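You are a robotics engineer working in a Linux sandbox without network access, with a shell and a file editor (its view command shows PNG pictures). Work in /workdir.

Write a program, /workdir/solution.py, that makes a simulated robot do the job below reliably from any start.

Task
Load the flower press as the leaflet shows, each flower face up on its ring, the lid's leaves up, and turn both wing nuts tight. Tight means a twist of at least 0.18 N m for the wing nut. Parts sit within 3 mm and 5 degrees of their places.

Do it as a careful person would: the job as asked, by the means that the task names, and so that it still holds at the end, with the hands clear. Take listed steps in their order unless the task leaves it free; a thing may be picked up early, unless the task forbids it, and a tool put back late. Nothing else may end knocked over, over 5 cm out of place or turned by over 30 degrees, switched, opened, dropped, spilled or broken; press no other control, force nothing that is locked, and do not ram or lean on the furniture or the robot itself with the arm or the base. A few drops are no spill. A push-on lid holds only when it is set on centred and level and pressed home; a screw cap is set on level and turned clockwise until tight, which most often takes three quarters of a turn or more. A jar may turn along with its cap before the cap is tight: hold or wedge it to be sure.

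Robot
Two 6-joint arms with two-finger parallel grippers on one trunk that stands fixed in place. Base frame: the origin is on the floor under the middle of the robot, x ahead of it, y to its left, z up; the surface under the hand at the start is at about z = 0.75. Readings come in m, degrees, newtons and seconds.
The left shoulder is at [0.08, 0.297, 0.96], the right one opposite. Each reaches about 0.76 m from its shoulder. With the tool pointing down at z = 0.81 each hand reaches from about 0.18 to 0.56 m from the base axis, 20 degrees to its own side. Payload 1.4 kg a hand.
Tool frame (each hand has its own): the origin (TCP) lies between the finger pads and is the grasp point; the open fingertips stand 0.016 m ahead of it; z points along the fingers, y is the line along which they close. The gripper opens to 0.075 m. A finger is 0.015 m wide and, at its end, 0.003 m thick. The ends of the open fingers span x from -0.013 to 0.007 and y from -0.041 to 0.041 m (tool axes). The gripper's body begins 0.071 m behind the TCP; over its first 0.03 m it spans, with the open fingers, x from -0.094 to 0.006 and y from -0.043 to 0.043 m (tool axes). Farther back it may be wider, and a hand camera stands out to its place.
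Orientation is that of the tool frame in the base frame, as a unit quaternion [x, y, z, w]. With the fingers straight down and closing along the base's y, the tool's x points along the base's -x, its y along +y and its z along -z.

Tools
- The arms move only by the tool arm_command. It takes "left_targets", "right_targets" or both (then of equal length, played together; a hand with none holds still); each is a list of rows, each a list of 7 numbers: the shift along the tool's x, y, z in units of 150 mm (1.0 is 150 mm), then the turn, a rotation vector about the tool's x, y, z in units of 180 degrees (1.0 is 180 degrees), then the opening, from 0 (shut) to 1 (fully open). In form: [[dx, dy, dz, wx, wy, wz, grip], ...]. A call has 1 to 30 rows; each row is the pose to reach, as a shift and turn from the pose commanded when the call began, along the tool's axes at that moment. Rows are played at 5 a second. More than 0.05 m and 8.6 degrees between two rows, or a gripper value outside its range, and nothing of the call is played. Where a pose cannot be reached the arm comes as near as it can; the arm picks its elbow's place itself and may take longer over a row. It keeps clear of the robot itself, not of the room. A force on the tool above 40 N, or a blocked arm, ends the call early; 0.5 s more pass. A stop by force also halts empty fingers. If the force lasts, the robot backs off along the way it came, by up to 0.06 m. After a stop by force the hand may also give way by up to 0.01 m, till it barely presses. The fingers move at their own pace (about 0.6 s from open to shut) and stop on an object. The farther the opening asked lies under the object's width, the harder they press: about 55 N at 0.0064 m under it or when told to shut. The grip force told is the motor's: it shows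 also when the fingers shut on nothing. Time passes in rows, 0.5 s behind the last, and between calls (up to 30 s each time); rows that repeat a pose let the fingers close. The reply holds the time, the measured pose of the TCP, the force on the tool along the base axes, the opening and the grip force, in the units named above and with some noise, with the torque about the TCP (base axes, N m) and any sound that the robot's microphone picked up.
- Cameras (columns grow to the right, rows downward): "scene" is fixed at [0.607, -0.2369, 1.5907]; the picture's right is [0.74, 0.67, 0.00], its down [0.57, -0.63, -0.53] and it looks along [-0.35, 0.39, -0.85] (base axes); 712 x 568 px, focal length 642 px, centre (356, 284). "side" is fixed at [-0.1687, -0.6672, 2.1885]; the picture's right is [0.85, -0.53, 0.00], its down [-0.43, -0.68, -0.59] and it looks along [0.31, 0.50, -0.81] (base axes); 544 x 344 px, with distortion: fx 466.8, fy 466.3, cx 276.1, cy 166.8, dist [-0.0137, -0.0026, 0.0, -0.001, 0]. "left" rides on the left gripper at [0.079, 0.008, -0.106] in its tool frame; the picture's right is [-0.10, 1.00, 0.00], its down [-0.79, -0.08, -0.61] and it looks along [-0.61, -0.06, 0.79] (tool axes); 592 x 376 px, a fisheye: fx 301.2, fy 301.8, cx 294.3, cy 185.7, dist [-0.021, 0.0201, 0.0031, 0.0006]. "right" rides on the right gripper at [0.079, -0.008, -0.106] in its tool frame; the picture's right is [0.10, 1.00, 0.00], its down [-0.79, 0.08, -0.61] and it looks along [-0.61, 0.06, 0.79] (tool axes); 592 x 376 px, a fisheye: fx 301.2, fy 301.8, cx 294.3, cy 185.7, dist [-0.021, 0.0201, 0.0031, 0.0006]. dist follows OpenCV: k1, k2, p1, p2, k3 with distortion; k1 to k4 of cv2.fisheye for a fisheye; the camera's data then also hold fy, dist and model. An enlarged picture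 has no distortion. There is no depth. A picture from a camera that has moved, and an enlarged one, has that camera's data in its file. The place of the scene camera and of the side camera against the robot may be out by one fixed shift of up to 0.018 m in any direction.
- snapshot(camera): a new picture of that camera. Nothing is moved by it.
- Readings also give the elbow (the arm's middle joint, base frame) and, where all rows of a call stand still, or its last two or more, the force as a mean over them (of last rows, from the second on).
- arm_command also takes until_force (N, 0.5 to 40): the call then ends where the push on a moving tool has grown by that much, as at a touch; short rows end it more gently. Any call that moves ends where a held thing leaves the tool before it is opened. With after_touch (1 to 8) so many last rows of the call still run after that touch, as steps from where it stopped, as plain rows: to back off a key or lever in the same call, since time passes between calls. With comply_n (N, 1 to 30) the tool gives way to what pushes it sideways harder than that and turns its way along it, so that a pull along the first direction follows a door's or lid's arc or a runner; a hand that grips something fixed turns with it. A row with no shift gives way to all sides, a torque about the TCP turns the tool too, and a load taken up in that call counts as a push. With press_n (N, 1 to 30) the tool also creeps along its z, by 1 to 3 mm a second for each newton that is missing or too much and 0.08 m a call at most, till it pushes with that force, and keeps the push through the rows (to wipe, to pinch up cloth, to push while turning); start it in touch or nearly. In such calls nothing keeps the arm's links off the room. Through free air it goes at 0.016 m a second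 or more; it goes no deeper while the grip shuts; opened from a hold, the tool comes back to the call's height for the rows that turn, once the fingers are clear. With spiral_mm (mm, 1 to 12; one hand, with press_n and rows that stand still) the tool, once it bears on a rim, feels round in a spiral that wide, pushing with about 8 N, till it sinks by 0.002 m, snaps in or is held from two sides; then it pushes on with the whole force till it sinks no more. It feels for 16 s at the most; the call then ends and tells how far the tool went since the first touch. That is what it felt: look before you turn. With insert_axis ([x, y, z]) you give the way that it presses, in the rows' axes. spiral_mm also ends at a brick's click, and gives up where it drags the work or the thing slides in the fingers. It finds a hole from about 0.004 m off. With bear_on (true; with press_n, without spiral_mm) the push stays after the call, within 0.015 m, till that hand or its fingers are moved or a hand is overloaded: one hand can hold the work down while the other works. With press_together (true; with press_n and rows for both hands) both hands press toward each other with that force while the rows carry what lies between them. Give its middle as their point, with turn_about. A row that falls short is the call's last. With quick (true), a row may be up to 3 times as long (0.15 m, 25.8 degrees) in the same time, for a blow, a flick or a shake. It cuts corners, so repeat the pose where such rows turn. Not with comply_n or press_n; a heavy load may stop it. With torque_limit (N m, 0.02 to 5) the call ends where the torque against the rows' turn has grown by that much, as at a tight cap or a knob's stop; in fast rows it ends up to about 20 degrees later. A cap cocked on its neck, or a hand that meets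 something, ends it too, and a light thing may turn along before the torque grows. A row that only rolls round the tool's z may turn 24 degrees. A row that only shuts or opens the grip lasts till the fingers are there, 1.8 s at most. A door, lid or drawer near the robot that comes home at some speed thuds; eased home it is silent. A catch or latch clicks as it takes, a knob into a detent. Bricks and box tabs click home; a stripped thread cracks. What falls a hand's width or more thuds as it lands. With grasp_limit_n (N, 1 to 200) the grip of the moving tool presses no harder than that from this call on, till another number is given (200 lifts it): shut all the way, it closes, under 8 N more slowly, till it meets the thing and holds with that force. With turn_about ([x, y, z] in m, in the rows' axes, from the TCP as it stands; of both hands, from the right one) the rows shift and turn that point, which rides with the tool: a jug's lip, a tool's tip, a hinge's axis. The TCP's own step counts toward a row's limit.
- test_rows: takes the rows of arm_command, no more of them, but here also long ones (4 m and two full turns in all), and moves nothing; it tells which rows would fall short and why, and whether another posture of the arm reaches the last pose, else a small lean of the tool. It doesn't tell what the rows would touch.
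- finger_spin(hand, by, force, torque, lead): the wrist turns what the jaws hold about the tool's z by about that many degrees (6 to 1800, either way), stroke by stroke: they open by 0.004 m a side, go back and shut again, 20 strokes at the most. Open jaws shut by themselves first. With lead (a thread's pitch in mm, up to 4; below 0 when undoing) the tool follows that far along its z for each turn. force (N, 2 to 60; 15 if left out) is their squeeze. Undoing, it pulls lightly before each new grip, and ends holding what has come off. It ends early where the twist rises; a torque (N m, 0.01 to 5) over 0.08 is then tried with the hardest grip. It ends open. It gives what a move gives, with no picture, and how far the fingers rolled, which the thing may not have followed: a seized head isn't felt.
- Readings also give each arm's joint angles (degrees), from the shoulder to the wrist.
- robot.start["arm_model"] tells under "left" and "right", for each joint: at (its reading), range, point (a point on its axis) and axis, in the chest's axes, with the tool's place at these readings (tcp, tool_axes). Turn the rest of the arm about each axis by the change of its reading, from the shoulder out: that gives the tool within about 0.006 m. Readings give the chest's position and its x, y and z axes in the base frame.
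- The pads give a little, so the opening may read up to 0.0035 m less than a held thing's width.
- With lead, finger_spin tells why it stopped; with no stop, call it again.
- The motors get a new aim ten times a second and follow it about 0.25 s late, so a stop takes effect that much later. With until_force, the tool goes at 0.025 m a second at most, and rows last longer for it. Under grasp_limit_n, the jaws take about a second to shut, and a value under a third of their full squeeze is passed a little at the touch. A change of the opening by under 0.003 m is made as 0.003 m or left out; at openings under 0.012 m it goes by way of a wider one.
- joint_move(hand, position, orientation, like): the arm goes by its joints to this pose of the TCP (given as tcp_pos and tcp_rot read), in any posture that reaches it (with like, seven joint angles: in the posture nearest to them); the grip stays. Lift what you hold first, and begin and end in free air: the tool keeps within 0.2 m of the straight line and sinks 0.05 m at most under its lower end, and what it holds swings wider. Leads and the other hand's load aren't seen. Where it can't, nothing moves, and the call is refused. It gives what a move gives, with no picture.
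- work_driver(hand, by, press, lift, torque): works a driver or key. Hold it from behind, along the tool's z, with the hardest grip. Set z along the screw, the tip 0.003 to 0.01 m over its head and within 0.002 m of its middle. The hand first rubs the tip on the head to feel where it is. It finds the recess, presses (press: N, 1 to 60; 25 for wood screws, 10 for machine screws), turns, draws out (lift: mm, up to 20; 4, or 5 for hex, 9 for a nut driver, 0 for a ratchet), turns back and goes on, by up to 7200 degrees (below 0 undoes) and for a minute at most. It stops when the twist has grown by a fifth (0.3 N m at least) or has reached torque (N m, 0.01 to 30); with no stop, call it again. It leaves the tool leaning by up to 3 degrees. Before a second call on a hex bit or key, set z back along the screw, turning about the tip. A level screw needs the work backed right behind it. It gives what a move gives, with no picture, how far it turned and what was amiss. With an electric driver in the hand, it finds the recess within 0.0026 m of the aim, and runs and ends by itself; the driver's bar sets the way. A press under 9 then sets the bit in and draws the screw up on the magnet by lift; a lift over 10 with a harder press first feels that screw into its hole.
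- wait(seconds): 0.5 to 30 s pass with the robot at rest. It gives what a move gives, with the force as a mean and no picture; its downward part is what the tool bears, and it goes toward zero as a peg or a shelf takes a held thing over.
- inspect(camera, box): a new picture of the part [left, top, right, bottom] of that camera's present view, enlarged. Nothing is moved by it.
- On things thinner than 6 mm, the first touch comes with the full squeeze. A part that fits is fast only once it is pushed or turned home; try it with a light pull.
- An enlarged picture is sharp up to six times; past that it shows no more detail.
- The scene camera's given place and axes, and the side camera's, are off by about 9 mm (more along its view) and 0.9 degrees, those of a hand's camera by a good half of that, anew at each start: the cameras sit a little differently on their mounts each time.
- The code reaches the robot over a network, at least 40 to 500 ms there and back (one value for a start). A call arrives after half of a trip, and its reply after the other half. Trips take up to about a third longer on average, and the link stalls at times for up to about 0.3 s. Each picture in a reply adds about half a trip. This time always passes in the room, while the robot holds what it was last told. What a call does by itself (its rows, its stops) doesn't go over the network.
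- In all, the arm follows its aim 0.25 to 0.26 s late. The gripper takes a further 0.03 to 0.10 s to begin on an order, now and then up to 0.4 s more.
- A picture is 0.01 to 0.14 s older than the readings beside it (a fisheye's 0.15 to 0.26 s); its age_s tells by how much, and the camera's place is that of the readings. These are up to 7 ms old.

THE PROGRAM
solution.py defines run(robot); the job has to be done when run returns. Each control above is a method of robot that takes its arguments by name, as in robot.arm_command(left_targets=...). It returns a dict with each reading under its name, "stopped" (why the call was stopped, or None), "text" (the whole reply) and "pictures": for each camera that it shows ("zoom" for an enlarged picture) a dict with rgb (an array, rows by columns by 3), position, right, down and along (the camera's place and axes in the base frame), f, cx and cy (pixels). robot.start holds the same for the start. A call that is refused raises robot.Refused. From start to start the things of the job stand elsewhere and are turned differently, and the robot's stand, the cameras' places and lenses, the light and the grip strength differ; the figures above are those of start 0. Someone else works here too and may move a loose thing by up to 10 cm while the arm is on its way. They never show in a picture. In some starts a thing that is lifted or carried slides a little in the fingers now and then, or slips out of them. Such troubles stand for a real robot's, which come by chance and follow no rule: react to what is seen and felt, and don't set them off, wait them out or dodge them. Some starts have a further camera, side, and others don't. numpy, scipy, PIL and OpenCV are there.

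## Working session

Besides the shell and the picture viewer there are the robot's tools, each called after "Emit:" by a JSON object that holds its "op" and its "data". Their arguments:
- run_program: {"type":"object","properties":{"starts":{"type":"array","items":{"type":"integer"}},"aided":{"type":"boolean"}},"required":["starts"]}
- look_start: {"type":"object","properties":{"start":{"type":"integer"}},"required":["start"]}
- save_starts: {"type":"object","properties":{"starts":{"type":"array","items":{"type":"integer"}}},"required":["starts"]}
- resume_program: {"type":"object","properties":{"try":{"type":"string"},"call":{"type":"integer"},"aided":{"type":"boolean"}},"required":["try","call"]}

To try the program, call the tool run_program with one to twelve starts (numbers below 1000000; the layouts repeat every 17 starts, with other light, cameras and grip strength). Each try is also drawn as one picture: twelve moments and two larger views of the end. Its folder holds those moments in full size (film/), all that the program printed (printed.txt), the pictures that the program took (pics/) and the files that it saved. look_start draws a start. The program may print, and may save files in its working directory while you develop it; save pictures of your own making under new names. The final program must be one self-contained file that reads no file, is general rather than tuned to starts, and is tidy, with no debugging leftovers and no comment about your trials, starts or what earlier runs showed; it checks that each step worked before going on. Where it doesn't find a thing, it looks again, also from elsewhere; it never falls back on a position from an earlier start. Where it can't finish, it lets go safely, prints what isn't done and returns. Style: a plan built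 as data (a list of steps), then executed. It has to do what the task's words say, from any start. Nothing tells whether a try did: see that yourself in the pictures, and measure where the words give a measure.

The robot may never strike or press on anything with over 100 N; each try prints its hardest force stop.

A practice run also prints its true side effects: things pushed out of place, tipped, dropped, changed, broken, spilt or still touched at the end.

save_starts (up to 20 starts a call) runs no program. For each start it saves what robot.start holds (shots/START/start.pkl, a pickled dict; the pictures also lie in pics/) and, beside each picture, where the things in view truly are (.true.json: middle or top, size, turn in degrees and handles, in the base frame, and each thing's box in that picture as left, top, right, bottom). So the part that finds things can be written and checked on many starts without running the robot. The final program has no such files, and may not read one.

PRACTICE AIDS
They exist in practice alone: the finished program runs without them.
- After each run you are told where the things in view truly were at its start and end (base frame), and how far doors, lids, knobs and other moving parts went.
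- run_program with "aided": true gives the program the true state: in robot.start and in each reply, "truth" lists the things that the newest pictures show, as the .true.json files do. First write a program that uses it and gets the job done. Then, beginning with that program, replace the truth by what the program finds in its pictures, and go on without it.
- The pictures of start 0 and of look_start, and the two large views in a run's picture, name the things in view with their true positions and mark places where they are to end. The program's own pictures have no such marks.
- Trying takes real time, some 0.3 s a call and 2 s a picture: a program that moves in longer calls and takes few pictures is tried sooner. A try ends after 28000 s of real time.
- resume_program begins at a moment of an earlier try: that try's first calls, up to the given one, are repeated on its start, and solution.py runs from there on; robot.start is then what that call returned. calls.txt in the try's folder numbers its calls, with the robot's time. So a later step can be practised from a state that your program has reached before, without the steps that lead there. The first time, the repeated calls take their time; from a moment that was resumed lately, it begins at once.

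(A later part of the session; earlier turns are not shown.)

```bash
cd /workdir && cat src/g_sight.py
```

```text
    def relative(self, arm, thing, x):
        """The thing's pose in the camera, for values x of the arm's and the thing's slots."""
        return inv(arm.true_pose(x[..., :-6]) @ arm.mount) @ nudged(thing.origin, x[..., -6:])

    def doubt(self, arm, thing):
        """The covariance of the thing's pose against this arm's camera, in the thing's frame."""
        slot = np.r_[arm.slot, thing.slot]
        believed = self.relative(arm, thing, self.belief.x[slot])
        return self.belief.covariance(
            slot, lambda x: untwist(inv(believed) @ self.relative(arm, thing, x)))

    def fit(self, arm, picture, thing, guess=None, offsets=NEARBY):
        """Fits a thing where it is believed to be, or from a guess of its pose in the camera."""
        guess = inv(arm.camera) @ thing.pose if guess is None else guess
        spread = 2 * self.doubt(arm, thing) + spread_of(*[1 * MM] * 3, 0.3, 0.3, 1)
        return max((Fit(picture, thing.edges, guess @ shift(*offset), spread, REACHES)
                    for offset in offsets), key=lambda fit: fit.match + fit.marked)

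    def absorb(self, arm, thing, fit, gate=40):
        noise = np.linalg.inv(fit.information / 1.5 ** 2 + spread_of(*[1] * 3, *[1e-3] * 3))
        noise += spread_of(*[0.2 * MM] * 3, *[0.1] * 3)
        return self.belief.update(
            np.r_[arm.slot, thing.slot],
            lambda x: untwist(inv(fit.pose) @ self.relative(arm, thing, x)), noise, gate)

    def board_guess(self, arm, picture):
        """Lays the board's outline round its blue, however far off the arm may still be."""
        blue = picture.board_mask()
        if not blue.any():
            return None
        outline = np.zeros(blue.shape, np.uint8)
        cv2.polylines(outline, [cv2.convexHull(cv2.findNonZero(np.uint8(blue)))], True, 1, 3)
        usable = ndimage.binary_erosion(picture.hidden == 0, iterations=6)
        pixels = np.argwhere((outline > 0) & blue & usable)[:, ::-1]
        if len(pixels) < 200:
            return None
        rays = picture.ray(pixels[::len(pixels) // 150])
        slot = np.r_[arm.slot, self.board.slot]
        mean = self.belief.x[slot]
        root = np.linalg.cholesky(self.belief.P[np.ix_(slot, slot)] + 1e-12 * np.eye(len(slot)))

        def misses(u, scale):
            camera = inv(self.relative(arm, self.board, mean + root @ u))
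            outside = (abs(on_level(camera, rays, 0)[:, :2]) - self.board.size[:2] / 2).max(1)
            return np.r_[np.sign(outside) * np.sqrt(np.log1p((outside / scale) ** 2)), u]

        u = np.zeros(len(slot))
        for scale in (0.03, 0.01, 0.004):
            u = least_squares(misses, u, max_nfev=20, args=[scale]).x
        return self.relative(arm, self.board, mean + root @ u)

    def oriented(self, arm):
        """Whether this arm knows where the board is."""
        return np.diag(self.doubt(arm, self.board))[:3].max() < 0.006 ** 2

    def see_board(self, arm, picture):
        guess = None if self.oriented(arm) else self.board_guess(arm, picture)
        if guess is not None or self.oriented(arm):
            fit = self.fit(arm, picture, self.board, guess)
            if fit.match > 0.75 and fit.seen > 0.15:
                self.absorb(arm, self.board, fit)

    def level(self, height):
        return self.board.pose @ shift(z=height - BOARD_TOP)

    def floor_under(self, points, without=None, rim=0.0):
        """The height of what a loose thing at each point would lie on, were that wider by a rim."""
        local = apply(inv(self.board.pose), points)[..., :2]
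        floor = np.full(local.shape[:-1], TABLE)
        for top, size in ((0 * UP, self.board.size), Board.STAND, Board.REST):
            floor[(abs(local - top[:2]) < size[:2] / 2 + rim).all(-1)] = BOARD_TOP + top[2]
        for plate in self.plates:
            if plate.known and plate is not without:
                inside = abs(apply(inv(plate.pose), points)) < plate.size / 2 + rim
                top = np.maximum(floor, plate.pose[2, 3] + plate.rise)
                floor = np.where(inside[..., :2].all(-1), top, floor)
        return floor

    def plate_guesses(self, arm, picture, plate):
        """Level poses at which a patch of the plate's colour has the plate's size and shape."""
        cell, level = 3 * MM, self.level(BOARD_TOP + 0.018 + plate.rise)
        places, colours, covered = picture.flattened(inv(arm.camera) @ level, 0.25, 0.45, cell)
        like = np.exp(-0.5 * norm((colours - plate.colour) / [0.35, 0.11, 0.11]) ** 2) * covered
        offsets = cell * vec(*np.mgrid[-36:37, -36:37], 0)
        found = []
        for yaw in range(-90, 90, 5):
            outside = (abs(offsets @ rz(yaw)) - plate.size / 2)[..., :2].max(-1)
            inside, border = outside < -cell, (outside > cell) & (outside < 4 * cell)
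            score = cv2.filter2D(like, -1, inside / inside.sum() - border / border.sum(),
                                 borderType=cv2.BORDER_CONSTANT)
            peaks = (score > 0.2) & (score == ndimage.maximum_filter(score, 15))
            found += [(value, place, yaw) for value, place in zip(score[peaks], places[peaks])]
        guesses = []
        for _, place, yaw in sorted(found, key=lambda item: -item[0]):
            T = level @ pose(rz(yaw), place)
            if all(norm(gap(T, other)[:3]) > 0.03 for other in guesses):
                T[2, 3] = self.floor_under(T[:3, 3]) + plate.height
                if plate.last_seen is not None and T[:3, 0] @ plate.last_seen[:3, 0] < 0:
                    T = T @ pose(rz(180))
                guesses.append(T)
        return guesses[:3]

    def see_plate(self, arm, picture, plate):
        """Confirms a plate where it is believed to be, or pushed a little from there."""
        for _ in range(2):
            fit = self.fit(arm, picture, plate)
            if fit.good and self.absorb(arm, plate, fit):
                return True
            plate.loosen(2 * PUSHED)
        return False

    def spot_plate(self, arm, picture, plate):
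        """Looks for a plate anywhere in the picture."""
        for guess in self.plate_guesses(arm, picture, plate):
            if all(norm(gap(guess, other.pose)[:2]) > 0.02
                   for other in self.plates if other.known and other is not plate):
                plate.put(guess, FLAT)
                fit = self.fit(arm, picture, plate, offsets=[*NEARBY, (-0.012, 0), (0.012, 0)])
                if fit.good and self.absorb(arm, plate, fit):
                    return True
        plate.origin = None
        return False

    def spot_flower(self, arm, picture, flower):
        """Looks for a flower anywhere in the picture."""
        to_camera = inv(arm.camera)
        level = self.level(PEG_TOP)
        place = picture.rosette(to_camera @ level, flower.colour, 0.23, 0.39, 2 * MM)
        flower.origin = None
        if place is not None:
            point = apply(level, place)
            floor = self.floor_under(point)
            on_peg = floor == STAND_TOP and norm(place[:2] - Board.PEGS[:, :2]).min() < 0.012
            height = (PEG_TOP if on_peg else floor) + flower.height
            flower.put(pose(level[:3, :3] @ rz(90),
                            on_level(arm.camera, apply(to_camera, point), height)), FLAT)
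            if not self.see_flower(arm, picture, flower):
                flower.origin = None
        return flower.known

    def see_flower(self, arm, picture, flower):
        """Confirms a flower within 0.012 m of where it is believed to be."""
        face = inv(arm.camera) @ flower.pose @ shift(z=-PETALS)
        place = picture.rosette(face, flower.colour, 0.034, 0.034, 0.4 * MM)
        if place is None or norm(place) > 0.012:
            return False
        seen = unit(apply(face, place))

        def miss(x):
            return unit(apply(self.relative(arm, flower, x), -PETALS * UP))[..., :2] - seen[:2]

        flower.put(flower.pose, FLAT)
        return self.belief.update(np.r_[arm.slot, flower.slot], miss, spread_of(0.002, 0.002))

    def nut_leads(self, arm, picture):
        """Places in a wide picture where sharp edges run all ways and nothing known lies."""
        to_camera, level = inv(arm.camera), self.level(BOARD_TOP + 0.002)
        for thing in self.things:
            for middle, size in thing.blocks()[thing is self.board:] if thing.known else []:
                corners = middle + (size + 0.006) * grid(*[(-0.5, 0.5)] * 3).T
                picture.hide(apply(to_camera @ thing.pose, corners), rim=2)
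        places, colours, covered = picture.flattened(to_camera @ level, 0.28, 0.47, MM)
        on_leaflet = (places[..., 0] > 0.205) & (abs(places[..., 1] + 0.03) < 0.29)
        on_table = apply(level, places)[..., 0] > 0.16
        covered = ndimage.binary_erosion(covered & on_table & ~on_leaflet, iterations=3)
        xx, xy, yy = slopes(colours)
        weight = covered * np.clip(np.sqrt(xx + yy) / 0.05 - 0.4, 0, 1) / (xx + yy + 1e-9)
        xx, xy, yy = (cv2.GaussianBlur(np.float32(weight * part), (0, 0), 9)
                      for part in (xx, xy, yy))
        score = xx + yy - np.hypot(xx - yy, 2 * xy)
        peaks = (score > 0.3) & (score == ndimage.maximum_filter(score, 41))
        return list(zip(score[peaks], apply(level, places[peaks])))

    def match_nut(self, picture, nut, groups, reach):
        """The best fit from groups of guesses in the camera, and its score."""
        fits, spread = [], spread_of(*[0.003] * 3, *[8] * 3)
        for guesses, count in groups:
            scores, poses = picture.search(nut.edges, guesses, 0.6 * MM, reach)
            fits += [Fit(picture, nut.edges, guess, spread, NUT_REACHES, 0)
                     for guess in poses[np.argsort(-scores)[:count]]]
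        scores = [picture.search(nut.edges, fit.pose[None], 0.3 * MM, 0.4 * MM)[0][0]
                  if fit.seen > 0.4 else 0 for fit in fits]
        return fits[np.argmax(scores)], max(scores)

    def spot_nut(self, arm, nut, point, least):
        """Looks closely for a nut in any attitude near the point. Returns the score of the best."""
        picture, floor = arm.picture(point, 0.04), self.floor_under(point)
        yaws, tilts, rolls = grid(range(0, 360, 10), (90, 120, 140, 160), range(-30, 31, 15))
        attitudes = ((rz(np.arange(0, 360, 6)) @ rx(Nut.LYING), 2), (rz(np.arange(0, 180, 6)), 3),
                     (rz(yaws) @ ry(rolls) @ rx(tilts), 6))
        groups = [(inv(arm.camera) @ nut.resting(R, point, floor), count) for R, count in attitudes]
        fit, score = self.match_nut(picture, nut, groups, 0.018)
        if GLIMPSED < score < CERTAIN + 0.04:
            again = self.match_nut(picture, nut, [(nut.variants(fit.pose, 24), 6)], 0.006)
            fit, score = max((fit, score), again, key=lambda found: found[1])
        T = arm.camera @ fit.pose
        middle = apply(T, Nut.MIDDLE)
        if any(norm(middle - other.middle) < 0.012
               for other in self.nuts if other.known and other is not nut):
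            return 0
        if score > least:
            standing = lean_of(T) < STANDING
            R = (upright(T) if standing else T)[:3, :3]
            sight = np.arange(-0.015, 0.015, 0.2 * MM)[:, None] * unit(middle - arm.camera[:3, 3])
            poses = pose(R, middle + sight - R @ Nut.MIDDLE)
            rims = apply(poses, nut.rims[:, :3])
            afloat = (rims[..., 2] > self.floor_under(rims, rim=-2.5 * MM)).all(1)
            if afloat[0] and not afloat.all():
                nut.put(poses[afloat.argmin()], SEATED if standing else LEANING)
            else:
                nut.put(T, ANY_WAY)
            self.absorb(arm, nut, fit, np.inf)
        return score

    def see_nut(self, arm, picture, nut):
        """Confirms a nut where it is believed to be, and learns from it."""
        guesses = inv(arm.camera) @ pose(rz([-6, 0, 6]) @ nut.pose[:3, :3], nut.pose[:3, 3])
        fit, score = self.match_nut(picture, nut, [(guesses, 3)], 0.012)
        nut.loosen(PUSHED)
        return score > CONFIRMED and self.absorb(arm, nut, fit, 80)

    def follow_leads(self, nut, count):
        """Looks closely at the likeliest leads until the nut is found."""
        def promise(lead):
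            score, point = lead
            outside = (abs(apply(inv(self.board.pose), point)) - self.board.size / 2)[:2].max()
            near = nut.last_seen is not None and norm(point - nut.last_seen[:3, 3]) < 0.13
            return score + 0.4 * near - 0.3 * (outside > 0.04)

        for _ in range(count):
            settled = self.blanks + [other.middle for other in self.nuts if other.known]
            self.leads = [(score, point) for score, point in self.leads
                          if all(norm((point - place)[:2]) > 0.02 for place in settled)]
            if nut.known or not self.leads:
                return
            point = max(self.leads, key=promise)[1]
            arm = self.nearer(point)
            self.blanks.append(point)
            least = LIKELY
            for along in (-UP, unit(vec(0.4, -0.3 * arm.sign, -1))):
                with contextlib.suppress(Setback):
                    self.view(arm, point, 0.19, along=along)
                    score = self.spot_nut(arm, nut, point, least)
                    least = max(least, score)
                    if not GLIMPSED < score < CERTAIN:
                        break

    def scan(self, arm):
        """Takes a wide picture, and learns from all that lies open in it."""
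        picture = arm.picture()
        if arm.mount is arm.told_mount:
            arm.find_mount(picture)
        if arm.mount is arm.told_mount:
            return
        arm.hide_load(picture)
        self.see_board(arm, picture)
        held = [arm.held for arm in self.arms]
        if self.oriented(arm):
            for plate in self.plates:
                if plate.known:
                    fit = self.fit(arm, picture, plate)
                    if not (fit.good and self.absorb(arm, plate, fit)) and fit.seen > 0.6:
                        plate.lose()
                if not (plate.known or plate.loaded or plate in held):
                    self.spot_plate(arm, picture, plate)
            for flower in self.flowers:
                if not (flower.known or flower.loaded or flower in held):
                    self.spot_flower(arm, picture, flower)
            self.leads += self.nut_leads(arm, picture)

    def survey(self, arm):
        """Finds the board from its end on this arm's side, then looks along it."""
        for across, along, heading in ((0, 0.28, -75), (0, 0.36, -75), (0, 0.22, -40),
                                       (-0.05, 0.3, 0), (0, 0.42, -90)):
            self.view(arm, apply(self.board.pose, (across, along * arm.sign, 0)), 0.34,
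                      heading * arm.sign)
            self.scan(arm)
            if self.oriented(arm):
                break
        else:
            raise Setback(f"the {arm.side} hand does not find the board")
        for along, heading in ((0.22, 15), (0.03, -70)):
            self.view(arm, apply(self.board.pose, (0, along * arm.sign, 0)), 0.3,
                      heading * arm.sign)
            self.scan(arm)

    def locate(self, thing):
        """Searches for a thing whose place is not known, beginning where it was last seen."""
        if thing.known:
            return
        places = apply(self.board.pose, grid((-0.11, 0.11), (-0.26, -0.09, 0.09, 0.26), [0]).T)
        rounds = [places]
        if thing.last_seen is not None:
            last = vec(*apply(thing.last_seen, thing.blocks()[0][0])[:2], BOARD_TOP)
            rounds = [[last], places[np.argsort(norm(places - last))]]
            self.leads, self.blanks = [(1, last)], []
        for places, heading in itertools.product(rounds, (-50, 30)):
            for place in places:
                if isinstance(thing, Nut):
                    self.follow_leads(thing, 3)
                if thing.known:
                    return
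                arm = self.nearer(place)
                with contextlib.suppress(Setback):
                    self.view(arm, place, 0.25, heading * arm.sign)
                    self.scan(arm)
        if not thing.known:
            raise Setback(f"the {thing.name} is nowhere to be seen")
```

```bash
cd /workdir && cat src/f_room.py src/h_hands.py src/d_things.py
```

```text
# ---------------------------------------------------------------------- seeing and moving about

SIGHT = vec(-0.2, 0, 0.98)
REACHES = (12, 8, 5, 3, 2)
NEARBY = MM * np.array([[0, 0], [3, 3], [-3, 3], [3, -3], [-3, -3]])
NUT_REACHES = (16, 12, 8, 6, 4, 3)
GLIMPSED, CONFIRMED, LIKELY, CERTAIN = 0.33, 0.37, 0.5, 0.56
STANDING = 12
EASE = np.array([20, 20, 30, 12, 20, 12])
TRUNK = np.array([[[0, 0, 0.7], [0.325, 1, 0.38]], [[0, 0, 1.2], [0.12, 0.12, 1]],
                  [[0.06, 0.3, 0.9], [0.14, 0.12, 0.2]], [[0.06, -0.3, 0.9], [0.14, 0.12, 0.2]]])


class Room:
    """The arms and the things, and how to look at them and move between them."""

    def __init__(self, robot):
        self.robot, self.belief = robot, Belief()
        belief = self.belief
        self.left, self.right = self.arms = [Arm(robot, belief, s) for s in ("left", "right")]
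        self.board = Board(belief, "board", (0.34, 0.70, 0.009))
        self.board.put(shift(0.41, 0.05, BOARD_TOP), [0.08, 0.1, 1e-4, 0.02, 0.02, 5])
        self.base = Base(belief, "base", (0.19, 0.0553, 0.012), (0, 0.74, 0.77))
        self.white = Thing(belief, "white pad", (0.186, 0.0538, 0.005), (0.55, 0.36, 0.33),
                           np.vstack([HOLES, RINGS]))
        self.green = Thing(belief, "green pad", (0.186, 0.0538, 0.005), (0.23, 0, 0.47), HOLES)
        self.lid = Thing(belief, "lid", (0.19, 0.0553, 0.012), (0.29, 0.66, 0.72),
                         np.vstack([HOLES, LEAVES]))
        self.plates = [self.lid, self.green, self.white, self.base]
        self.flowers = [Flower(belief, colour) for colour in HUES]
        self.nuts = [Nut(belief), Nut(belief)]
        self.things = [self.board, *self.plates, *self.flowers, *self.nuts]
        self.leads, self.blanks = [], []
        self.prior = belief.x.copy(), belief.P.copy()

    def forget(self):
        """Drops all that has been learnt from pictures."""
        for thing in self.things:
            if thing.known and thing is not self.board:
                thing.lose()
        for arm in self.arms:
            arm.mount = arm.told_mount
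        self.belief.x, self.belief.P = (part.copy() for part in self.prior)

    def other(self, arm):
        return self.right if arm is self.left else self.left

    def obstacles(self, arm, without=()):
        """Boxes that this arm has to keep out of: their poses and their half sizes."""
        x, y = self.board.pose[:2, 3]
        leaflet = pose(ry(25), (x + 0.195, y - 0.03, TABLE)) @ shift(0.05, 0, 0.15)
        boxes = [(shift(x, y, TABLE - 0.103), vec(2, 2, 0.2)), (leaflet, vec(0.1, 0.52, 0.3)),
                 (shift(x + 0.2, y + 0.62, TABLE), vec(0.4, 0.4, 0.34))]
        boxes += [(pose(p=middle), size + 2 * arm.shyness) for middle, size in TRUNK]
        for thing in self.things:
            if thing.known and thing not in without and thing is not arm.held:
                boxes += [(thing.pose @ pose(p=middle), size) for middle, size in thing.blocks()]
        other = self.other(arm)
        if other not in without:
            boxes += [(other.pose @ pose(p=middle), size) for middle, size in other.blocks()]
        return np.array([T for T, _ in boxes]), np.array([size for _, size in boxes]) / 2

    def clearance(self, arm, poses, opening=None, without=(), load=True):
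        """The room that is left round the hand at each pose. Its far parts are given more."""
        openings = np.atleast_1d(arm.opening if opening is None else opening)
        points = np.vstack([hand_points(width) for width in openings])
        spare = 0.06 * norm(points * [1, 0, 1] - UP * FINGERTIP)
        if load and arm.held:
            points = np.vstack([points, apply(arm.hold, arm.held.points())])
            spare = np.pad(spare, (0, len(points) - len(spare)))
        room = np.full(poses.shape[:-2], np.inf)
        for box, half in zip(*self.obstacles(arm, without)):
            local = abs(apply(inv(box) @ poses, points)) - half
            outside = np.maximum(np.maximum(local[..., 0], local[..., 1]), local[..., 2])
            room = np.minimum(room, (outside - spare).min(-1))
        return room

    def choose(self, arm, stages, cost, margin=0.0, tries=240, **conditions):
        """Index and cost of the cheapest candidate that is in reach and clear at every stage."""
        stages = np.stack(np.broadcast_arrays(*stages), 1)
        slack = arm.margins(stages)
        cost = cost + (np.maximum(0, 1 - slack / EASE) ** 2).sum(-1).max(-1)
        order = [i for i in np.argsort(cost) if slack[i].min() > 1.5][:tries]
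        for start in range(0, len(order), 12):
            batch = np.array(order[start:start + 12])
            clear = batch[self.clearance(arm, stages[batch], **conditions).min(1) > margin]
            if len(clear):
                return clear[0], cost[clear[0]]
        return None, np.inf

    @staticmethod
    def leg(arm, A, B):
        """From A to B in a straight line if the arm can, else by its joints."""
        q = np.linspace(arm.joints(A), arm.joints(B), 4 + int(norm(gap(A, B)[:3]) / 0.015
                                                              + norm(gap(A, B)[3:]) / 8))
        errors = arm.belief.x[arm.slot]
        path = arm.foot(errors) @ forward(q + errors[:6] + droop(q)) @ twist(errors[11:])
        straight = pose(path[:, :3, :3], np.linspace(A[:3, 3], B[:3, 3], len(q)))
        smooth = abs(np.diff(arm.joints(straight), axis=0)).max() < 25
        return straight if smooth and arm.slack(straight[1:-1]).min() > 0 else path

    @staticmethod
    def raised(arm, T, height):
        """T at this height or more, drawn in toward the shoulder where that needs it."""
        inward = unit((arm.shoulder[:3, 3] - T[:3, 3]) * [1, 1, 0])
        lifted = pose(T[:3, :3], T[:3, 3] + UP * max(0, height - T[2, 3])
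                      + inward * np.arange(0, 0.1, 0.01)[:, None])
        return lifted[np.argmax(np.minimum(arm.slack(lifted), 2))]

    def travel(self, arm, T):
        """Goes to T by the lowest way that is clear, if possible with room for a load to sag."""
        arm.back_off()
        start = arm.pose
        needed = min(0.008, self.clearance(arm, np.array([start, T])).min() - 0.001)
        wanted = 0.014 + (0.15 * arm.held.size[0] if arm.held else 0)
        routes = [[start, T]]
        for lift in (0, 0.015, 0.03, 0.05, 0.08, 0.12):
            height = max(start[2, 3], T[2, 3]) + lift
            routes.append([start, self.raised(arm, start, height), self.raised(arm, T, height), T])
        routes.append([*routes[-2][:2], hand((0.28, 0.25 * arm.sign, 0.95)), *routes[-2][2:]])
        best, least_lack = None, np.inf
        for route in routes:
            path = np.concatenate([self.leg(arm, *ends) for ends in zip(route, route[1:])])
            if arm.slack(path).min() < min(0, arm.slack(start) - 0.5):
                continue
            room = self.clearance(arm, path)
            away = np.minimum(*(norm(gap(end, path) * [1, 1, 0, 0, 0, MM]) for end in (start, T)))
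            lack = (np.minimum(wanted, needed + 0.6 * away) - room).max()
            if room.min() > needed and lack < least_lack - 0.003:
                best, least_lack = path, lack
            if least_lack < 0.003:
                break
        if best is None:
            raise Setback(f"the {arm.side} arm has no clear way")
        arm.sweep(best)

    def park(self, arm):
        aside = hand((0.24, 0.40 * arm.sign, 0.98))
        if norm(gap(arm.pose, aside)[:3]) > 0.05:
            self.travel(arm, aside)

    def nearer(self, point):
        return self.left if point[1] > 0 else self.right

    def view(self, arm, point, distance, heading=None, along=-UP):
        """Takes the camera to look at a point from about this far, the hand toward this heading."""
        self.park(self.other(arm))
        headings, tilts, rolls, scales = grid(range(-150, 151, 15), (-25, -12, 0, 12, 25),
                                              (-20, -10, 0, 10, 20), (0.9, 1, 1.15))
        poses = hand(np.zeros(3), headings, tilts, rolls)
        rays = apply(poses, SIGHT)
        eyes = point - (scales * distance)[:, None] * rays
        poses[:, :3, 3] = eyes - apply(poses, arm.mount[:3, 3])
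        cost = 10 * (1 - rays @ along) + 2 * abs(scales - 1)
        if heading is None:
            cost += (wrap(headings - yaw_of(arm.pose @ pose(DOWN))) / 150) ** 2
        else:
            cost += (wrap(headings - heading) / 40) ** 2
        best, _ = self.choose(arm, [poses], cost, margin=0.012)
        if best is None:
            raise Setback(f"the {arm.side} hand finds no place to look from")
        self.travel(arm, poses[best])


    def confirm(self, arm, thing, picture=None):
        """Checks a thing, and the hand's load, in one picture taken from where the hand is."""
        picture = picture or arm.picture(thing.middle, thing.size[0] * 0.6 + 0.02)
        if arm.held and not isinstance(arm.held, Nut):
            self.see_load(arm, picture)
        arm.hide_load(picture)
        see = {Flower: self.see_flower, Nut: self.see_nut}.get(type(thing), self.see_plate)
        if not see(arm, picture, thing):
            thing.lose()
            raise Setback(f"the {thing.name} is not where it was")

    def see_load(self, arm, picture=None, turned=12):
        """Finds how the load sits in the fingers."""
        thing, guess = arm.held, inv(arm.mount) @ arm.hold
        if picture is None:
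            picture = arm.picture(apply(arm.pose, arm.hold[:3, 3]), thing.size[0] * 0.6 + 0.012)
        if isinstance(thing, Flower):
            place = picture.rosette(guess @ shift(z=-PETALS), thing.colour, 0.034, 0.034, 0.4 * MM)
            found = None if place is None else guess @ pose(p=place)
        elif isinstance(thing, Nut):
            fit, score = self.match_nut(picture, thing, [(thing.variants(guess, turned), 4)], 0.008)
            found = fit.pose if score > CONFIRMED else None
        else:
            fit = Fit(picture, thing.edges, guess, spread_of(0.004, 0.002, 0.003, 3, 4, 1),
                      (24, 18, *REACHES))
            found = fit.pose if fit.good else None
        if found is None:
            raise Setback(f"the {thing.name} does not sit well in the fingers")
        arm.hold = arm.mount @ found

    def take(self, arm, thing, target, force, width, touch=False):
        """Picks a thing up with the tool at the target, which follows where the thing is seen."""
        self.park(self.other(arm))
        arm.back_off()
        arm.opening, before = min(FULL_OPENING, width + 0.014), thing.pose
        self.travel(arm, shift(z=HOVER) @ target)
        self.confirm(arm, thing)
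        moved = gap(before, thing.pose) * [1, 1, 0, 0, 0, 1]
        target = nudged(pose(p=before[:3, 3]), moved) @ pose(p=-before[:3, 3]) @ target
        arm.settle(shift(z=0.008) @ target, 1.5 * MM, 3 * MM)
        if touch:
            arm.slide(shift(z=-0.003) @ target, 0.003)
        else:
            arm.settle(target, 2 * MM, MM)
        if gap(target, arm.pose)[2] > 0.004:
            thing.lose()
            raise Setback(f"the fingers do not get down round the {thing.name}")
        arm.grasp(thing, force)
        arm.lift(0.015)

    def space(self, thing, poses):
        """How far the thing at each pose would be from the other things and the board's edge."""
        points = apply(poses, thing.points())
        inside = self.board.size / 2 - abs(apply(inv(self.board.pose), points))
        room = inside[..., :2].min(-1) + 0.02
        for other in self.things:
            for middle, size in other.blocks()[other is self.board:] if other.known else []:
                if other is not thing and not other.loaded:
                    outside = abs(apply(inv(other.pose), points) - middle) - size / 2
                    room = np.minimum(room, outside[..., :2].max(-1))
        return room.min(-1)

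    def places(self, spacing):
        return apply(self.board.pose, grid(np.arange(-0.15, 0.151, spacing),
                                           np.arange(-0.22, 0.151, spacing), [0]).T)

    def set_down(self, arm):
        """Lays the load on a free part of the board, as near as may be."""
        if arm.held is not self.base:
            with contextlib.suppress(Setback):
                self.locate(self.base)
        if not arm.held:
            return
        self.park(self.other(arm))
        thing, now = arm.held, arm.pose @ arm.hold
        places = self.places(0.015)
        lying = not isinstance(thing, Nut)
        poses = np.concatenate([
            pose(rz(yaw + yaw_of(now)) if lying else rz(yaw) @ now[:3, :3], places)
            for yaw in (0, -45, 45, 90, -90)])
        tools = poses @ inv(arm.hold)
        lowest = np.minimum(apply(poses[0], thing.points())[:, 2].min() - thing.FEET,
                            apply(tools[0], hand_points(arm.width))[:, 2].min())
        poses = shift(z=BOARD_TOP - lowest) @ poses
        tools, room = poses @ inv(arm.hold), self.space(thing, poses)
        cost = norm(gap(now, poses) * [5, 5, 0, 0, 0, 0.005]) + 100 * np.maximum(0, 0.035 - room)
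        best, _ = self.choose(arm, [tools, shift(z=HOVER) @ tools], cost, opening=arm.width + 0.012)
        if best is None:
            raise Setback(f"there is no place for the {thing.name}")
        self.travel(arm, shift(z=0.012) @ tools[best])
        arm.slide(tools[best], 0.004)
        arm.release()
        thing.lose()


def fingertips(width):
    return grid((-0.006, 0.006), (-width / 2, width / 2), [FINGERTIP]).T


def sunk(tools, width, height, touch):
    """The tool poses moved until both fingertips reach this height, or one if they touch there."""
    tips = apply(tools, fingertips(width))[..., 2]
    tips = np.minimum(tips[:, :2], tips[:, 2:])
    return shift(z=height - (tips.min(1) if touch else tips.max(1))) @ tools
# --------------------------------------------------------------------------------------- things

TABLE, BOARD_TOP, STAND_TOP, REST_TOP, PEG_TOP = 0.75, 0.759, 0.765, 0.775, 0.779
PETALS = 1.5 * MM
FLAT = np.array([0.03, 0.03, 0.3 * MM, 0.15, 0.15, 20])
SEATED = np.array([0.01, 0.01, 0.3 * MM, 0.7, 0.7, 10])
LEANING = np.array([0.01, 0.01, 0.5 * MM, 3, 3, 10])
PUSHED = np.array([3 * MM, 3 * MM, 0, 0, 0, 2])
ON_STUD = np.array([MM, MM, MM, 1, 1, 5])
ANY_WAY = np.array([0.03, 0.03, 0.01, 15, 15, 20])


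class Thing:
    """A rigid thing. Its frame lies in the middle of its top face, with x along its length."""
    FEET = rise = 0.0

    def __init__(self, belief, name, size, colour=None, marks=np.zeros((0, 8))):
        self.belief, self.name, self.size, self.marks = belief, name, np.array(size), marks
        self.colour, self.height = colour, self.size[2] + self.FEET
        self.slot = belief.add(0, FLAT)
        self.origin, self.last_seen, self.loaded = None, None, False

    def put(self, T, spread):
        self.origin = T
        self.belief.reset(self.slot, 0, spread)

    def lose(self, T=None):
        self.last_seen = self.pose if T is None else T
        self.origin = None

    def loosen(self, spread):
        """Allows for the thing having been pushed a little."""
        self.belief.P[self.slot, self.slot] += np.square(spread)

    @property
    def known(self):
        return self.origin is not None

    @property
    def pose(self):
        if not self.known:
            raise Setback(f"the {self.name} has been lost from sight")
        return nudged(self.origin, self.belief.x[self.slot])

    @property
    def middle(self):
        return apply(self.pose, self.blocks()[0][0])

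    def edges(self, eye):
        outline = slab_edges(eye, self.size * [0.5, 0.5, 0], self.size * [0.5, 0.5, -1])
        return np.vstack([outline, self.marks])

    def blocks(self):
        """Middles and sizes of the boxes that it is made of."""
        return [(-UP * self.size[2] / 2, self.size)]

    def fits(self, width):
        """Whether fingers that stand this far apart can be holding it."""
        return -0.005 < width - self.size[1] < 0.003

    def points(self):
        return np.vstack([middle + size * grid(np.linspace(-0.5, 0.5, 2 + int(size[0] / 0.012)),
                                               (-0.5, 0, 0.5), (-0.5, 0.5)).T
                          for middle, size in self.blocks()])


class Board(Thing):
    """The project board, x ahead, with the rest and the drying stand that are set on it."""
    REST = vec(0.005, 0.235, REST_TOP - BOARD_TOP), vec(0.27, 0.14, 0.016)
    STAND = vec(0.02, -0.27, 0.006), vec(0.22, 0.07, 0.006)
    PEGS = vec([-0.055, 0.02, 0.095], -0.27, PEG_TOP - BOARD_TOP)

    def blocks(self):
        sunk = UP * 3 * MM
        return [(-UP * self.size[2] / 2 - sunk, self.size)] + [
            (top - UP * size[2] / 2 - sunk, size) for top, size in (self.REST, self.STAND)] + [
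            (top - UP * 0.012, vec(0.016, 0.016, 0.014)) for top in self.PEGS]


class Base(Thing):
    """The base of the press, together with all that has been loaded onto it."""
    FEET = 0.004

    def __init__(self, *arguments):
        super().__init__(*arguments)
        self.cover, self.rise = self, 0.0

    def add_plate(self, plate, seat):
        plate.origin, plate.loaded = None, True
        self.rise = seat + plate.size[2]
        self.cover, self.colour = plate, plate.colour

    def edges(self, eye):
        outline = slab_edges(eye, vec(*self.cover.size[:2] / 2, self.rise),
                             self.size * [0.5, 0.5, -1])
        marks = self.cover.marks + np.r_[UP * self.rise, np.zeros(5)]
        return np.vstack([outline, marks[abs(marks[:, 0]) < 0.07], stud_edges(eye, self.rise)])

    def blocks(self):
        return [(UP * (self.rise - self.size[2]) / 2, self.size + UP * self.rise)] + [
            (vec(x, 0, STUD_HEIGHT / 2), vec(0.016, 0.016, STUD_HEIGHT)) for x in (-STUD, STUD)]


class Flower(Thing):
    def __init__(self, belief, colour):
        super().__init__(belief, f"{colour} flower", (0.03, 0.03, 0.004), colour)


class Nut(Thing):
    """A wing nut. Its frame lies in the middle of its underside, with x along its wings."""
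    FOOT, CROWN, BOSS, BORE, HALF_WING = MM * np.array([7.2, 5.8, 9.2, 3.95, 1.25])
    WING = MM * np.array([[5.9, 2.35], [10.97, 4.1], [17.07, 12.3], [16.84, 17.13], [13.57, 19.48],
                          [9.1, 17.12], [5.03, 9.07]])
    LYING = 112.0
    MIDDLE = vec(0, 0, 9.8 * MM)

    def __init__(self, belief):
        super().__init__(belief, "wing nut", (0.0341, 0.0144, 0.0195))
        self.tried = []  # the tool poses that have failed to pick it up
        around = np.arange(24) * np.pi / 12
        self.taper = (self.FOOT - self.CROWN) / self.BOSS
        cone = np.column_stack([vec(np.cos(around), np.sin(around), self.taper),
                                np.full(24, self.FOOT)])
        self.solids = [np.vstack([cone, [[0, 0, -1, 0], [0, 0, 1, self.BOSS]]])]
        rims = [circle(0 * UP, self.FOOT, 24), circle(self.BOSS * UP, self.CROWN, 18),
                circle(0 * UP, self.BORE, 10), circle(self.BOSS * UP, self.BORE, 10)]
        outward = unit((np.roll(self.WING, -1, 0) - self.WING)[:, ::-1] * [1, -1])
        for side in (-1, 1):
            sides = np.column_stack([vec(side * outward[:, 0], 0, outward[:, 1]),
                                     (outward * self.WING).sum(1)])
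            self.solids.append(np.vstack([sides, [[0, y, 0, self.HALF_WING] for y in (-1, 1)]]))
            for y in (-self.HALF_WING, self.HALF_WING):
                line = vec(side * self.WING[:, 0], y, self.WING[:, 1])
                rims += [segment(*piece) for piece in zip(line, line[1:], (3, 6, 3, 3, 3, 5))]
        self.rims = np.vstack(rims)

    def edges(self, eye):
        edges = [self.rims]
        cosine = (self.FOOT - self.taper * eye[2]) / (norm(eye[:2]) + 1e-9)
        if abs(cosine) < 1:
            for angle in np.arctan2(eye[1], eye[0]) + np.arccos(cosine) * np.array([-1, 1]):
                out = vec(np.cos(angle), np.sin(angle), 0)
                edges.append(segment(out * self.FOOT, out * self.CROWN + self.BOSS * UP, 5))
        edges = np.vstack(edges)
        for solid in self.solids:
            at_eye = solid[:, :3] @ eye - solid[:, 3] + 0.15 * MM
            at_edge = edges[:, :3] @ solid[:, :3].T - solid[:, 3] + 0.15 * MM
            crossing = at_eye / (at_eye - at_edge + 1e-12)
            enters = np.where((at_eye > 0) & (at_edge <= 0), crossing, 0).max(1)
            leaves = np.where((at_eye <= 0) & (at_edge > 0), crossing, 1).min(1)
            edges = edges[(enters >= leaves) | ((at_eye > 0) & (at_edge > 0)).any(1)]
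        return edges

    def blocks(self):
        return [(self.MIDDLE, vec(0.034, 0.004, 0.018)), (UP * 0.0046, vec(0.012, 0.012, 0.009))]

    def fits(self, width):
        return 0.005 < width < 0.037

    def variants(self, T, turned):
        """Poses that are turned from T about the middle, by up to this angle about each axis."""
        turns = rot(grid(*[np.arange(-turned, turned + 1, 12)] * 3).T)
        return T @ pose(turns, self.MIDDLE) @ pose(p=-self.MIDDLE)

    def resting(self, R, point, floor):
        """Poses in these attitudes, with the middle over the point, that touch the floor."""
        T = pose(R, point - R @ self.MIDDLE)
        return shift(z=floor - apply(T, self.rims[:, :3])[..., 2].min(-1)) @ T
```

```bash
cd /workdir && cat src/b_edges.py
```

```text
# ------------------------------------------------------------------------ edge models of things
# A model maps the eye's place to the edge points seen from there: point, tangent, kind, weight.

OUTLINE, MARK, STROKE = 0, 1, 2
STUD = 79.3 * MM
RING = 44.1 * MM
STUD_HEIGHT = 34 * MM


def segment(a, b, count, kind=OUTLINE):
    a, b = np.asarray(a, float), np.asarray(b, float)
    points = a + (b - a) * ((np.arange(count) + 0.5) / count)[:, None]
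    return np.column_stack([points, np.tile([*unit(b - a), kind, 1], (count, 1))])


def circle(centre, radius, count, kind=OUTLINE, weight=1.0):
    t = np.arange(count) * 2 * np.pi / count
    return np.column_stack([centre + radius * vec(np.cos(t), np.sin(t), 0),
                            vec(-np.sin(t), np.cos(t), 0), np.tile([kind, weight], (count, 1))])


def slab_edges(eye, top, bottom):
    """The long edges of a block that has these corners of its top and of its bottom face."""
    signs = np.array([[-1, -1, 1], [1, -1, 1], [1, 1, 1], [-1, 1, 1]])
    sides = []
    for a, b in zip(signs, np.roll(signs, -1, 0)):
        count = int(22 * norm((b - a) * top) / top[0])
        sides.append(segment(a * top, b * top, count))
        if np.cross(b - a, UP) @ (eye - a * bottom) > 0:
            sides.append(segment(a * bottom, b * bottom, count))
    return np.vstack(sides)


def stud_edges(eye, foot_height):
    edges = []
    for foot in vec([-STUD, STUD], 0, foot_height):
        across = 3 * MM * unit(np.cross(UP, eye - foot))
        bare = STUD_HEIGHT - MM - foot_height
        edges += [segment(foot + side, foot + side + UP * bare, int(bare / 0.004) + 1, MARK)
                  for side in (across, -across)]
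    return np.vstack(edges)


def leaf_edges():
    edges = [circle(np.zeros(3), 5.4 * MM, 12, MARK)]
    for sx, sy, x in grid((-1, 1), (-1, 1), (11.3, 24.5, 37.7)).T:
        leaf = (vec([0, 8.6, 11.6, 3], [0, 5.6, 15.7, 10.2], 0) + [x, 0, 0]) * [sx, sy, 1] * MM
        edges += [segment(0.8 * a + 0.2 * b, 0.2 * a + 0.8 * b, 1, MARK)
                  for a, b in zip(leaf, np.roll(leaf, -1, 0))]
    return np.vstack(edges)


HOLES = np.vstack([circle(vec(x, 0, -0.5 * MM), 3.3 * MM, 12, weight=0.5) for x in (-STUD, STUD)])
RINGS = np.vstack([circle(vec(x, 0, 0), 17.8 * MM, 28, STROKE) for x in (-RING, 0, RING)])
LEAVES = leaf_edges()
FINGER = MM * np.array([[6, 23.1, -50], [5.75, 7.36, -11.9], [5.63, 2.66, 14.46],
                        [5.39, 1.72, 15.46], [4.63, 0.2, 15.5], [-5.92, 0.2, 15.3],
                        [-18.4, 0.13, 0.2], [-38.65, 1.5, -22.25]])
FINGERTIP = 15.5 * MM


def finger_edges(width):
    edges = []
    for side in (1, -1):
        line = (FINGER + [0, width / 2, 0]) * [1, side, 1]
        edges += [segment(*piece) for piece in zip(line, line[1:], (14, 12, 3, 3, 8, 8, 10))]
    return np.vstack(edges)


# ------------------------------------------------------------------------------------- pictures

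HUES = {"pink": (1.24, -0.21), "yellow": (0.65, 1.98), "purple": (0.95, -0.81)}


def slopes(colours):
    """The products of a picture's slopes along its two axes, summed over the colours."""
    x, y = (cv2.Sobel(colours, -1, *order, scale=1 / 8) for order in ((1, 0), (0, 1)))
    return (x * x).sum(-1), (x * y).sum(-1), (y * y).sum(-1)


class Picture:
    """An enlarged, and so undistorted, picture of a hand camera."""

    def __init__(self, data):
        self.rgb, self.f = data["rgb"], data["f"]
        self.centre = np.array([data["cx"], data["cy"]]) - 0.5
        log = np.log(cv2.GaussianBlur(self.rgb.astype(np.float32), (0, 0), 0.7) + 12)
        self.colour = np.dstack([log.mean(2), 1.5 * (log[..., 0] - log[..., 1]),
                                 1.5 * (log[..., 1] - log[..., 2])])
        self.hidden = np.zeros(self.rgb.shape[:2], np.uint8)

    def pixel(self, points):
        return self.f * points[..., :2] / np.maximum(points[..., 2:], 1e-3) + self.centre

    def ray(self, pixels):
        offset = (pixels - self.centre) / self.f
        return unit(vec(offset[..., 0], offset[..., 1], 1))

    def sample(self, image, pixels, mode=cv2.INTER_LINEAR):
        flat = np.float32(pixels).reshape(-1, pixels.shape[-2], 2)
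        values = cv2.remap(image, flat, None, mode, borderMode=cv2.BORDER_REPLICATE)
        return values.reshape(pixels.shape[:-1] + image.shape[2:])

    def sees(self, pixels):
        inside = ((pixels >= 3) & (pixels < np.array(self.hidden.shape[::-1]) - 4)).all(-1)
        return inside & (self.sample(self.hidden, pixels, cv2.INTER_NEAREST) == 0)

    def hide(self, points, rim=3):
        """Marks the convex hull of these points (camera frame) as not to be used."""
        hull = cv2.convexHull(np.int32(np.clip(self.pixel(points).round(), -2e4, 2e4)))
        cv2.fillConvexPoly(self.hidden, hull, 1)
        cv2.polylines(self.hidden, [hull], True, 1, 2 * rim)

    def hide_fingers(self, mount, width):
        back = [[-0.06, 0.003, -0.04], [0.006, 0.003, -0.06], [0.006, 0.027, -0.06]]
        for side in (1, -1):
            finger = (np.vstack([FINGER, back]) + [0, width / 2, 0]) * [1, side, 1]
            self.hide(apply(inv(mount), finger))
        self.hide(apply(inv(mount), grid([0.006], (-0.09, 0.09), (-0.053, -0.13)).T))

    def board_mask(self):
        blueness = cv2.blur(-self.colour[..., 1] - self.colour[..., 2], (3, 3))
        blueness[(self.hidden > 0) | (self.rgb.min(2) > 225)] = -1
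        typical = np.median(blueness[blueness > min(0.1, np.percentile(blueness, 95))])
        blue = ndimage.binary_opening(blueness > 0.5 * typical - 0.1, iterations=2)
        patches = ndimage.label(blue)[0]
        areas = np.bincount(patches.ravel())
        areas[0] = 0
        return (areas > 0.1 * areas.max())[patches]

    def board_colour(self):
        return np.median(self.colour[self.board_mask()][::7], 0)

    def flattened(self, plane, half_x, half_y, cell):
        """The picture laid on a plane: places in it, colours against the board's, and cover."""
        places = vec(*np.meshgrid(np.arange(-half_x, half_x, cell),
                                  np.arange(-half_y, half_y, cell), indexing="ij"), 0)
        points = apply(plane, places)
        pixels = self.pixel(points)
        colours = self.sample(self.colour, pixels) - self.board_colour
        return places, colours, self.sees(pixels) & (points[..., 2] > 0.02)

    def rosette(self, plane, colour, half_x, half_y, cell):
        """The place on a plane of a ring of petals of this colour, if there is one."""
        places, colours, covered = self.flattened(plane, half_x, half_y, cell)
        unlike = {name: norm((colours[..., 1:] - hue) / [0.45, 0.55]) for name, hue in HUES.items()}
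        petal = covered & (unlike[colour] < 1) & (unlike[colour] <= np.min([*unlike.values()], 0))
        size = int(0.021 / cell)
        radius = cell * np.hypot(*np.mgrid[-size:size + 1, -size:size + 1])

        def share(inner, outer):
            ring = np.float32((radius >= inner) & (radius < outer))
            count, cover = (cv2.filter2D(np.float32(image), -1, ring, borderType=0)
                            for image in (petal, covered))
            return count / np.maximum(cover, 0.4 * ring.sum())

        score = share(0.005, 0.0145) - share(0.0145, 0.02) - 0.3 * share(0, 0.0045)
        if score.max() < 0.35:
            return None
        peak = places[np.unravel_index(score.argmax(), score.shape)]
        return places[(score > score.max() - 0.03) & (norm(places - peak) < 0.004)].mean(0)

    def lettered(self, plane):
        """Whether the strip along a plane's x is more streaked in its middle than at its ends."""
        places, colours, covered = self.flattened(plane, 0.09, 0.0035, 0.3 * MM)
        light, outward = colours[..., 0].mean(1), abs(places[:, 0, 0])
        streaks = abs(light - ndimage.gaussian_filter1d(light, 8))
        middle, ends = covered.all(1) & (outward < 0.045), covered.all(1) & (outward > 0.055)
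        if min(middle.sum(), ends.sum()) < 80:
            raise Setback("the side of the base is not in view")
        return streaks[middle].mean() > 0.011 + 1.2 * np.median(streaks[ends])

    def project(self, T, edges):
        """The edge points of a model at T: their places in the camera, pixels and normals."""
        points = apply(T, edges[:, :3])
        pixels = self.pixel(points)
        ahead = self.pixel(points + 1e-4 * edges[:, 3:6] @ T[:3, :3].T)
        return points, pixels, unit(ahead - pixels)[:, ::-1] * [1, -1]

    def edge_maps(self, zoom):
        """For each of twelve directions, how clear an edge runs across it, at this zoom."""
        xx, xy, yy = slopes(cv2.resize(self.colour, None, fx=zoom, fy=zoom,
                                       interpolation=cv2.INTER_AREA))
        angles = np.arange(12)[:, None, None] * np.pi / 6
        across = np.sqrt(abs(xx + yy + (xx - yy) * np.cos(angles) + 2 * xy * np.sin(angles)) / 2)
        clear = np.maximum(across - 1.5 * np.roll(across, 6, 0) - 0.008, 0)
        clear = np.float32(clear / (clear + 0.025))
        hidden = cv2.resize(self.hidden, None, fx=zoom, fy=zoom, interpolation=cv2.INTER_AREA)
        return np.where(hidden > 0, np.float32(0.2), clear)

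    def search(self, model, guesses, cell, reach):
        """Slides the model at each guess over the picture: the best scores, and the poses there."""
        depth = guesses[:, 2, 3].mean()
        zoom, reach = depth / (cell * self.f), int(reach / cell)
        rim = 2 * reach + 1
        maps = np.pad(self.edge_maps(zoom), [(0, 0), (rim, rim), (rim, rim)], constant_values=0.1)
        windows = np.lib.stride_tricks.sliding_window_view(maps, (rim, rim), (1, 2))
        scores, poses = np.zeros(len(guesses)), guesses.copy()
        for i, T in enumerate(guesses):
            _, pixels, normals = self.project(T, model(inv(T)[:3, 3]))
            bins = np.round(np.arctan2(normals[:, 1], normals[:, 0]) * 12 / np.pi).astype(int) % 12
            corners = np.int32((pixels + 0.5) * zoom) + rim - reach
            corners = np.clip(corners, 0, np.array(windows.shape[2:0:-1]) - 1)
            weights = 1 / (((normals @ normals.T) ** 8).mean(1) + 0.03)
            score = np.average(windows[bins, corners[:, 1], corners[:, 0]], 0, weights)
            scores[i] = score.max()
            step = np.array(np.unravel_index(score.argmax(), score.shape))[::-1] - reach
            poses[i, :2, 3] += step * cell * T[2, 3] / depth
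        return scores, poses

    def crossings(self, pixels, normals, kinds, reach):
        """The edges that cross each normal within reach: their offsets and their strengths."""
        steps = np.arange(-reach - 3, reach + 4.0)
        line = pixels[:, None] + normals[:, None] * steps[:, None]
        along = normals[:, None, ::-1] * [-1.5, 1.5]
        profile = sum(self.sample(self.colour, line + k * along) for k in (-1, 0, 1)) / 3
        light = profile[..., 0]
        stroke = 2 * (np.minimum(light[:, :-4], light[:, 4:]) - light[:, 2:-2])
        strength = np.where(kinds[:, None] == STROKE, np.maximum(stroke, 0),
                            norm(profile[:, 3:-1] - profile[:, 1:-3]))
        a, b, c = strength[:, :-2], strength[:, 1:-1], strength[:, 2:]
        peak = (b >= a) & (b > c) & (b > 0.05)
        offsets = steps[3:-3] + peak * (a - c) / np.minimum(2 * (a - 2 * b + c), -1e-6)
        return offsets, b * peak


class Fit:
    """Draws an edge model onto the edges of a picture, from a guess of its pose in the camera.

    The spread is the covariance of the guess, and the result's information is that of the edges
    alone, both as twists in the thing's own frame.
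    """

    def __init__(self, picture, model, guess, spread, reaches, slop=0.4 * MM):
        self.pose, self.match, self.seen, self.information = guess, 0.0, 0.0, np.zeros((6, 6))
        self.marked, prior = 0.0, np.linalg.inv(spread)
        for reach in reaches:
            edges = model(inv(self.pose)[:3, 3])
            points, pixels, normals = picture.project(self.pose, edges)
            shown = picture.sees(pixels) & (points[:, 2] > 0.02)
            if shown.sum() < 12:
                self.match = self.seen = 0.0
                return
            edges, pixels, normals = edges[shown], pixels[shown], normals[shown]
            offsets, strength = picture.crossings(pixels, normals, edges[:, 6], reach)
            aims = (pixels * normals).sum(1)[:, None] + offsets
            merit = strength / (strength.max(1, keepdims=True) + 1e-9)
            merit = np.minimum(merit * np.minimum(1, strength / 0.15), 0.7)
            for scale in np.geomspace(0.7 * reach, max(0.5, 0.2 * reach), 4):
                points = apply(self.pose, edges[:, :3])
                misses = aims - (picture.pixel(points) * normals).sum(1)[:, None]
                weights = merit / (1 + (misses / scale) ** 2) ** 2
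                best = np.arange(len(edges)), weights.argmax(1)
                misses, weights = misses[best], weights[best] * edges[:, 7]
                slope = np.column_stack([normals, -(normals * points[:, :2]).sum(1) / points[:, 2]])
                slope = slope * (picture.f / points[:, 2:]) @ self.pose[:3, :3]
                J = np.column_stack([slope, np.radians(np.cross(edges[:, :3], slope))])
                self.information = (J.T * weights) @ J
                pull = (J.T * weights) @ misses / scale ** 2
                pull += prior @ untwist(inv(self.pose) @ guess)
                step = np.linalg.solve(self.information / scale ** 2 + prior, pull)
                self.pose = self.pose @ twist(step)
            self.seen = shown.mean()
            hit = (abs(misses) < 2 * scale + slop * picture.f / points[:, 2]) & (merit[best] > 0.15)
            self.match = hit.mean()
            marks = edges[:, 6] != OUTLINE
            self.marked = hit[marks].mean() if marks.sum() > 6 else 1.0

    @property
    def good(self):
        return self.match > 0.62 and self.marked > 0.45 and self.seen > 0.3
```

```bash
cd /workdir && cat dev/t50.py dev/t47.py dev/t17.py; cat dev/p99.py dev/p42.py; cat dev/troubles.sh rep.sh
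```

```text
"""nut pictures of a run: believed vs true"""
from u import *
import hook,t16,sys,re
run=sys.argv[1].replace('_','_start'); a0,a1=map(int,sys.argv[2].split('-')); L=load(run)
tr=open(f'/workdir/runs/{run}/trace.txt').read().split('\npic ')
blocks={int(b.split()[0]):b for b in tr[1:]}
for i in range(a0,min(a1,len(L['items']))):
    it=L['items'][i]; b=blocks.get(i,'')
    if 'nutfit' in it:
        W,a,p=at(L,i); T=a.camera@it['nutfit']; m=apply(T,Nut.MIDDLE)
        t=sorted([(norm(m-x['centre']),x['centre'],x['yaw'],x.get('tilt')) for x in it['truth'] or [] if 'nut' in x['name']])
        if len(sys.argv)>3 and (not t or t[0][0]>.04): continue
        print(i,a.side[0],it['tag'],re.findall(r'nut score ([\d.]+)',b),'fit',(m*1000).round(),'y%.0f l%.0f'%(yaw_of(T),lean_of(T)),'true',t[0][1:] if t else '',t16.describe(a.pose),'w%.0f'%(a.width*1000))
    for x in re.findall(r'Trouble.*|Done.*',b): print('   ',x[:110])
from u import *
import hook,sys
for spec in sys.argv[1:]:
    run,rng=spec.split(':'); L=load(run.replace('_','_start')); a0,a1=map(int,rng.split('-')); leads=[]
    for i in range(a0,min(a1,len(L['items']))):
        it=L['items'][i]
        if it['tag']!='scan': continue
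        W,a,p=at(L,i)
        W2=at(L,i+1)[0]; a2=W2.left if a is W.left else W2.right
        if not W.oriented(a): W.see_board(a,p)
        if not W.oriented(a): continue
        for t,t2 in zip(W.things,W2.things):
            if t2.known and not t.known and not isinstance(t,Nut): t.put(t2.pose,FLAT)
        nuts=[x['centre'] for x in L['items'][a0]['truth']+(it['truth'] or []) if 'nut' in x['name']]
        for s,pt in W.nut_leads(a,p):
            d=min([norm((pt-n)[:2]) for n in nuts],default=1); out=(abs(apply(inv(W.board.pose),pt))[:2]-W.board.size[:2]/2).max()
            leads.append((round(float(s),2),i,'NUT' if d<.025 else '',int(out*1000)))
    print(spec,len(leads),' '.join('%.2f%s(%d)'%(s,n,o) for s,i,n,o in sorted(leads,reverse=True)[:16]))
from u import *
import hook,t16,sys
ims=[]; cache={}
for s in sys.argv[1:]:
    run,i=s.split(':'); i=int(i); run=run.replace('_','_start')
    if run not in cache: cache={run:load(run)}
    L=cache[run]; W,a,p=at(L,i); it=L['items'][i]
    im=p.rgb.copy()
    if 'nutfit' in it:
        im=draw(p,it['nutfit'],W.nuts[0].edges); print(s,it['tag'],fmt(a.camera@it['nutfit']),[(x['centre'],x['yaw'],x.get('tilt')) for x in it['truth'] or [] if 'nut' in x['name']],t16.describe(a.pose))
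    ims.append(cv2.resize(im,(592,round(592*im.shape[0]/im.shape[1]))))
sheet(ims,3 if len(ims)>4 else 2,'/workdir/v/a.png',0.75 if len(ims)>4 else 1)
from full import go
def run(robot): go(robot)
from full import go
def run(robot): go(robot,12)
#!/bin/bash
# the trace from the last picture before each trouble
for d in /workdir/runs/$1_start*; do awk -v n=$(basename $d) '/^pic /{buf=$1" "$2" "$3" "$4" "$7" "$8" "$9} !/^pic /&&!/MARK|Done|settle|wind|  off /{buf=buf"\n      "$0} /Trouble/{print "== "n" "buf; buf=""}' $d/trace.txt | cut -c1-${2:-170}; done
#!/bin/bash
for d in /workdir/runs/$1_start*; do echo "== $(basename $d) $(grep -c Done: $d/report.txt) steps, $(grep -a '^t ' $d/report.txt | tail -1 | cut -d' ' -f1-4)"; grep -a -v 'Done:\|      off\|wind \|      nuts' $d/report.txt | cut -c1-${2:-200}; done
```

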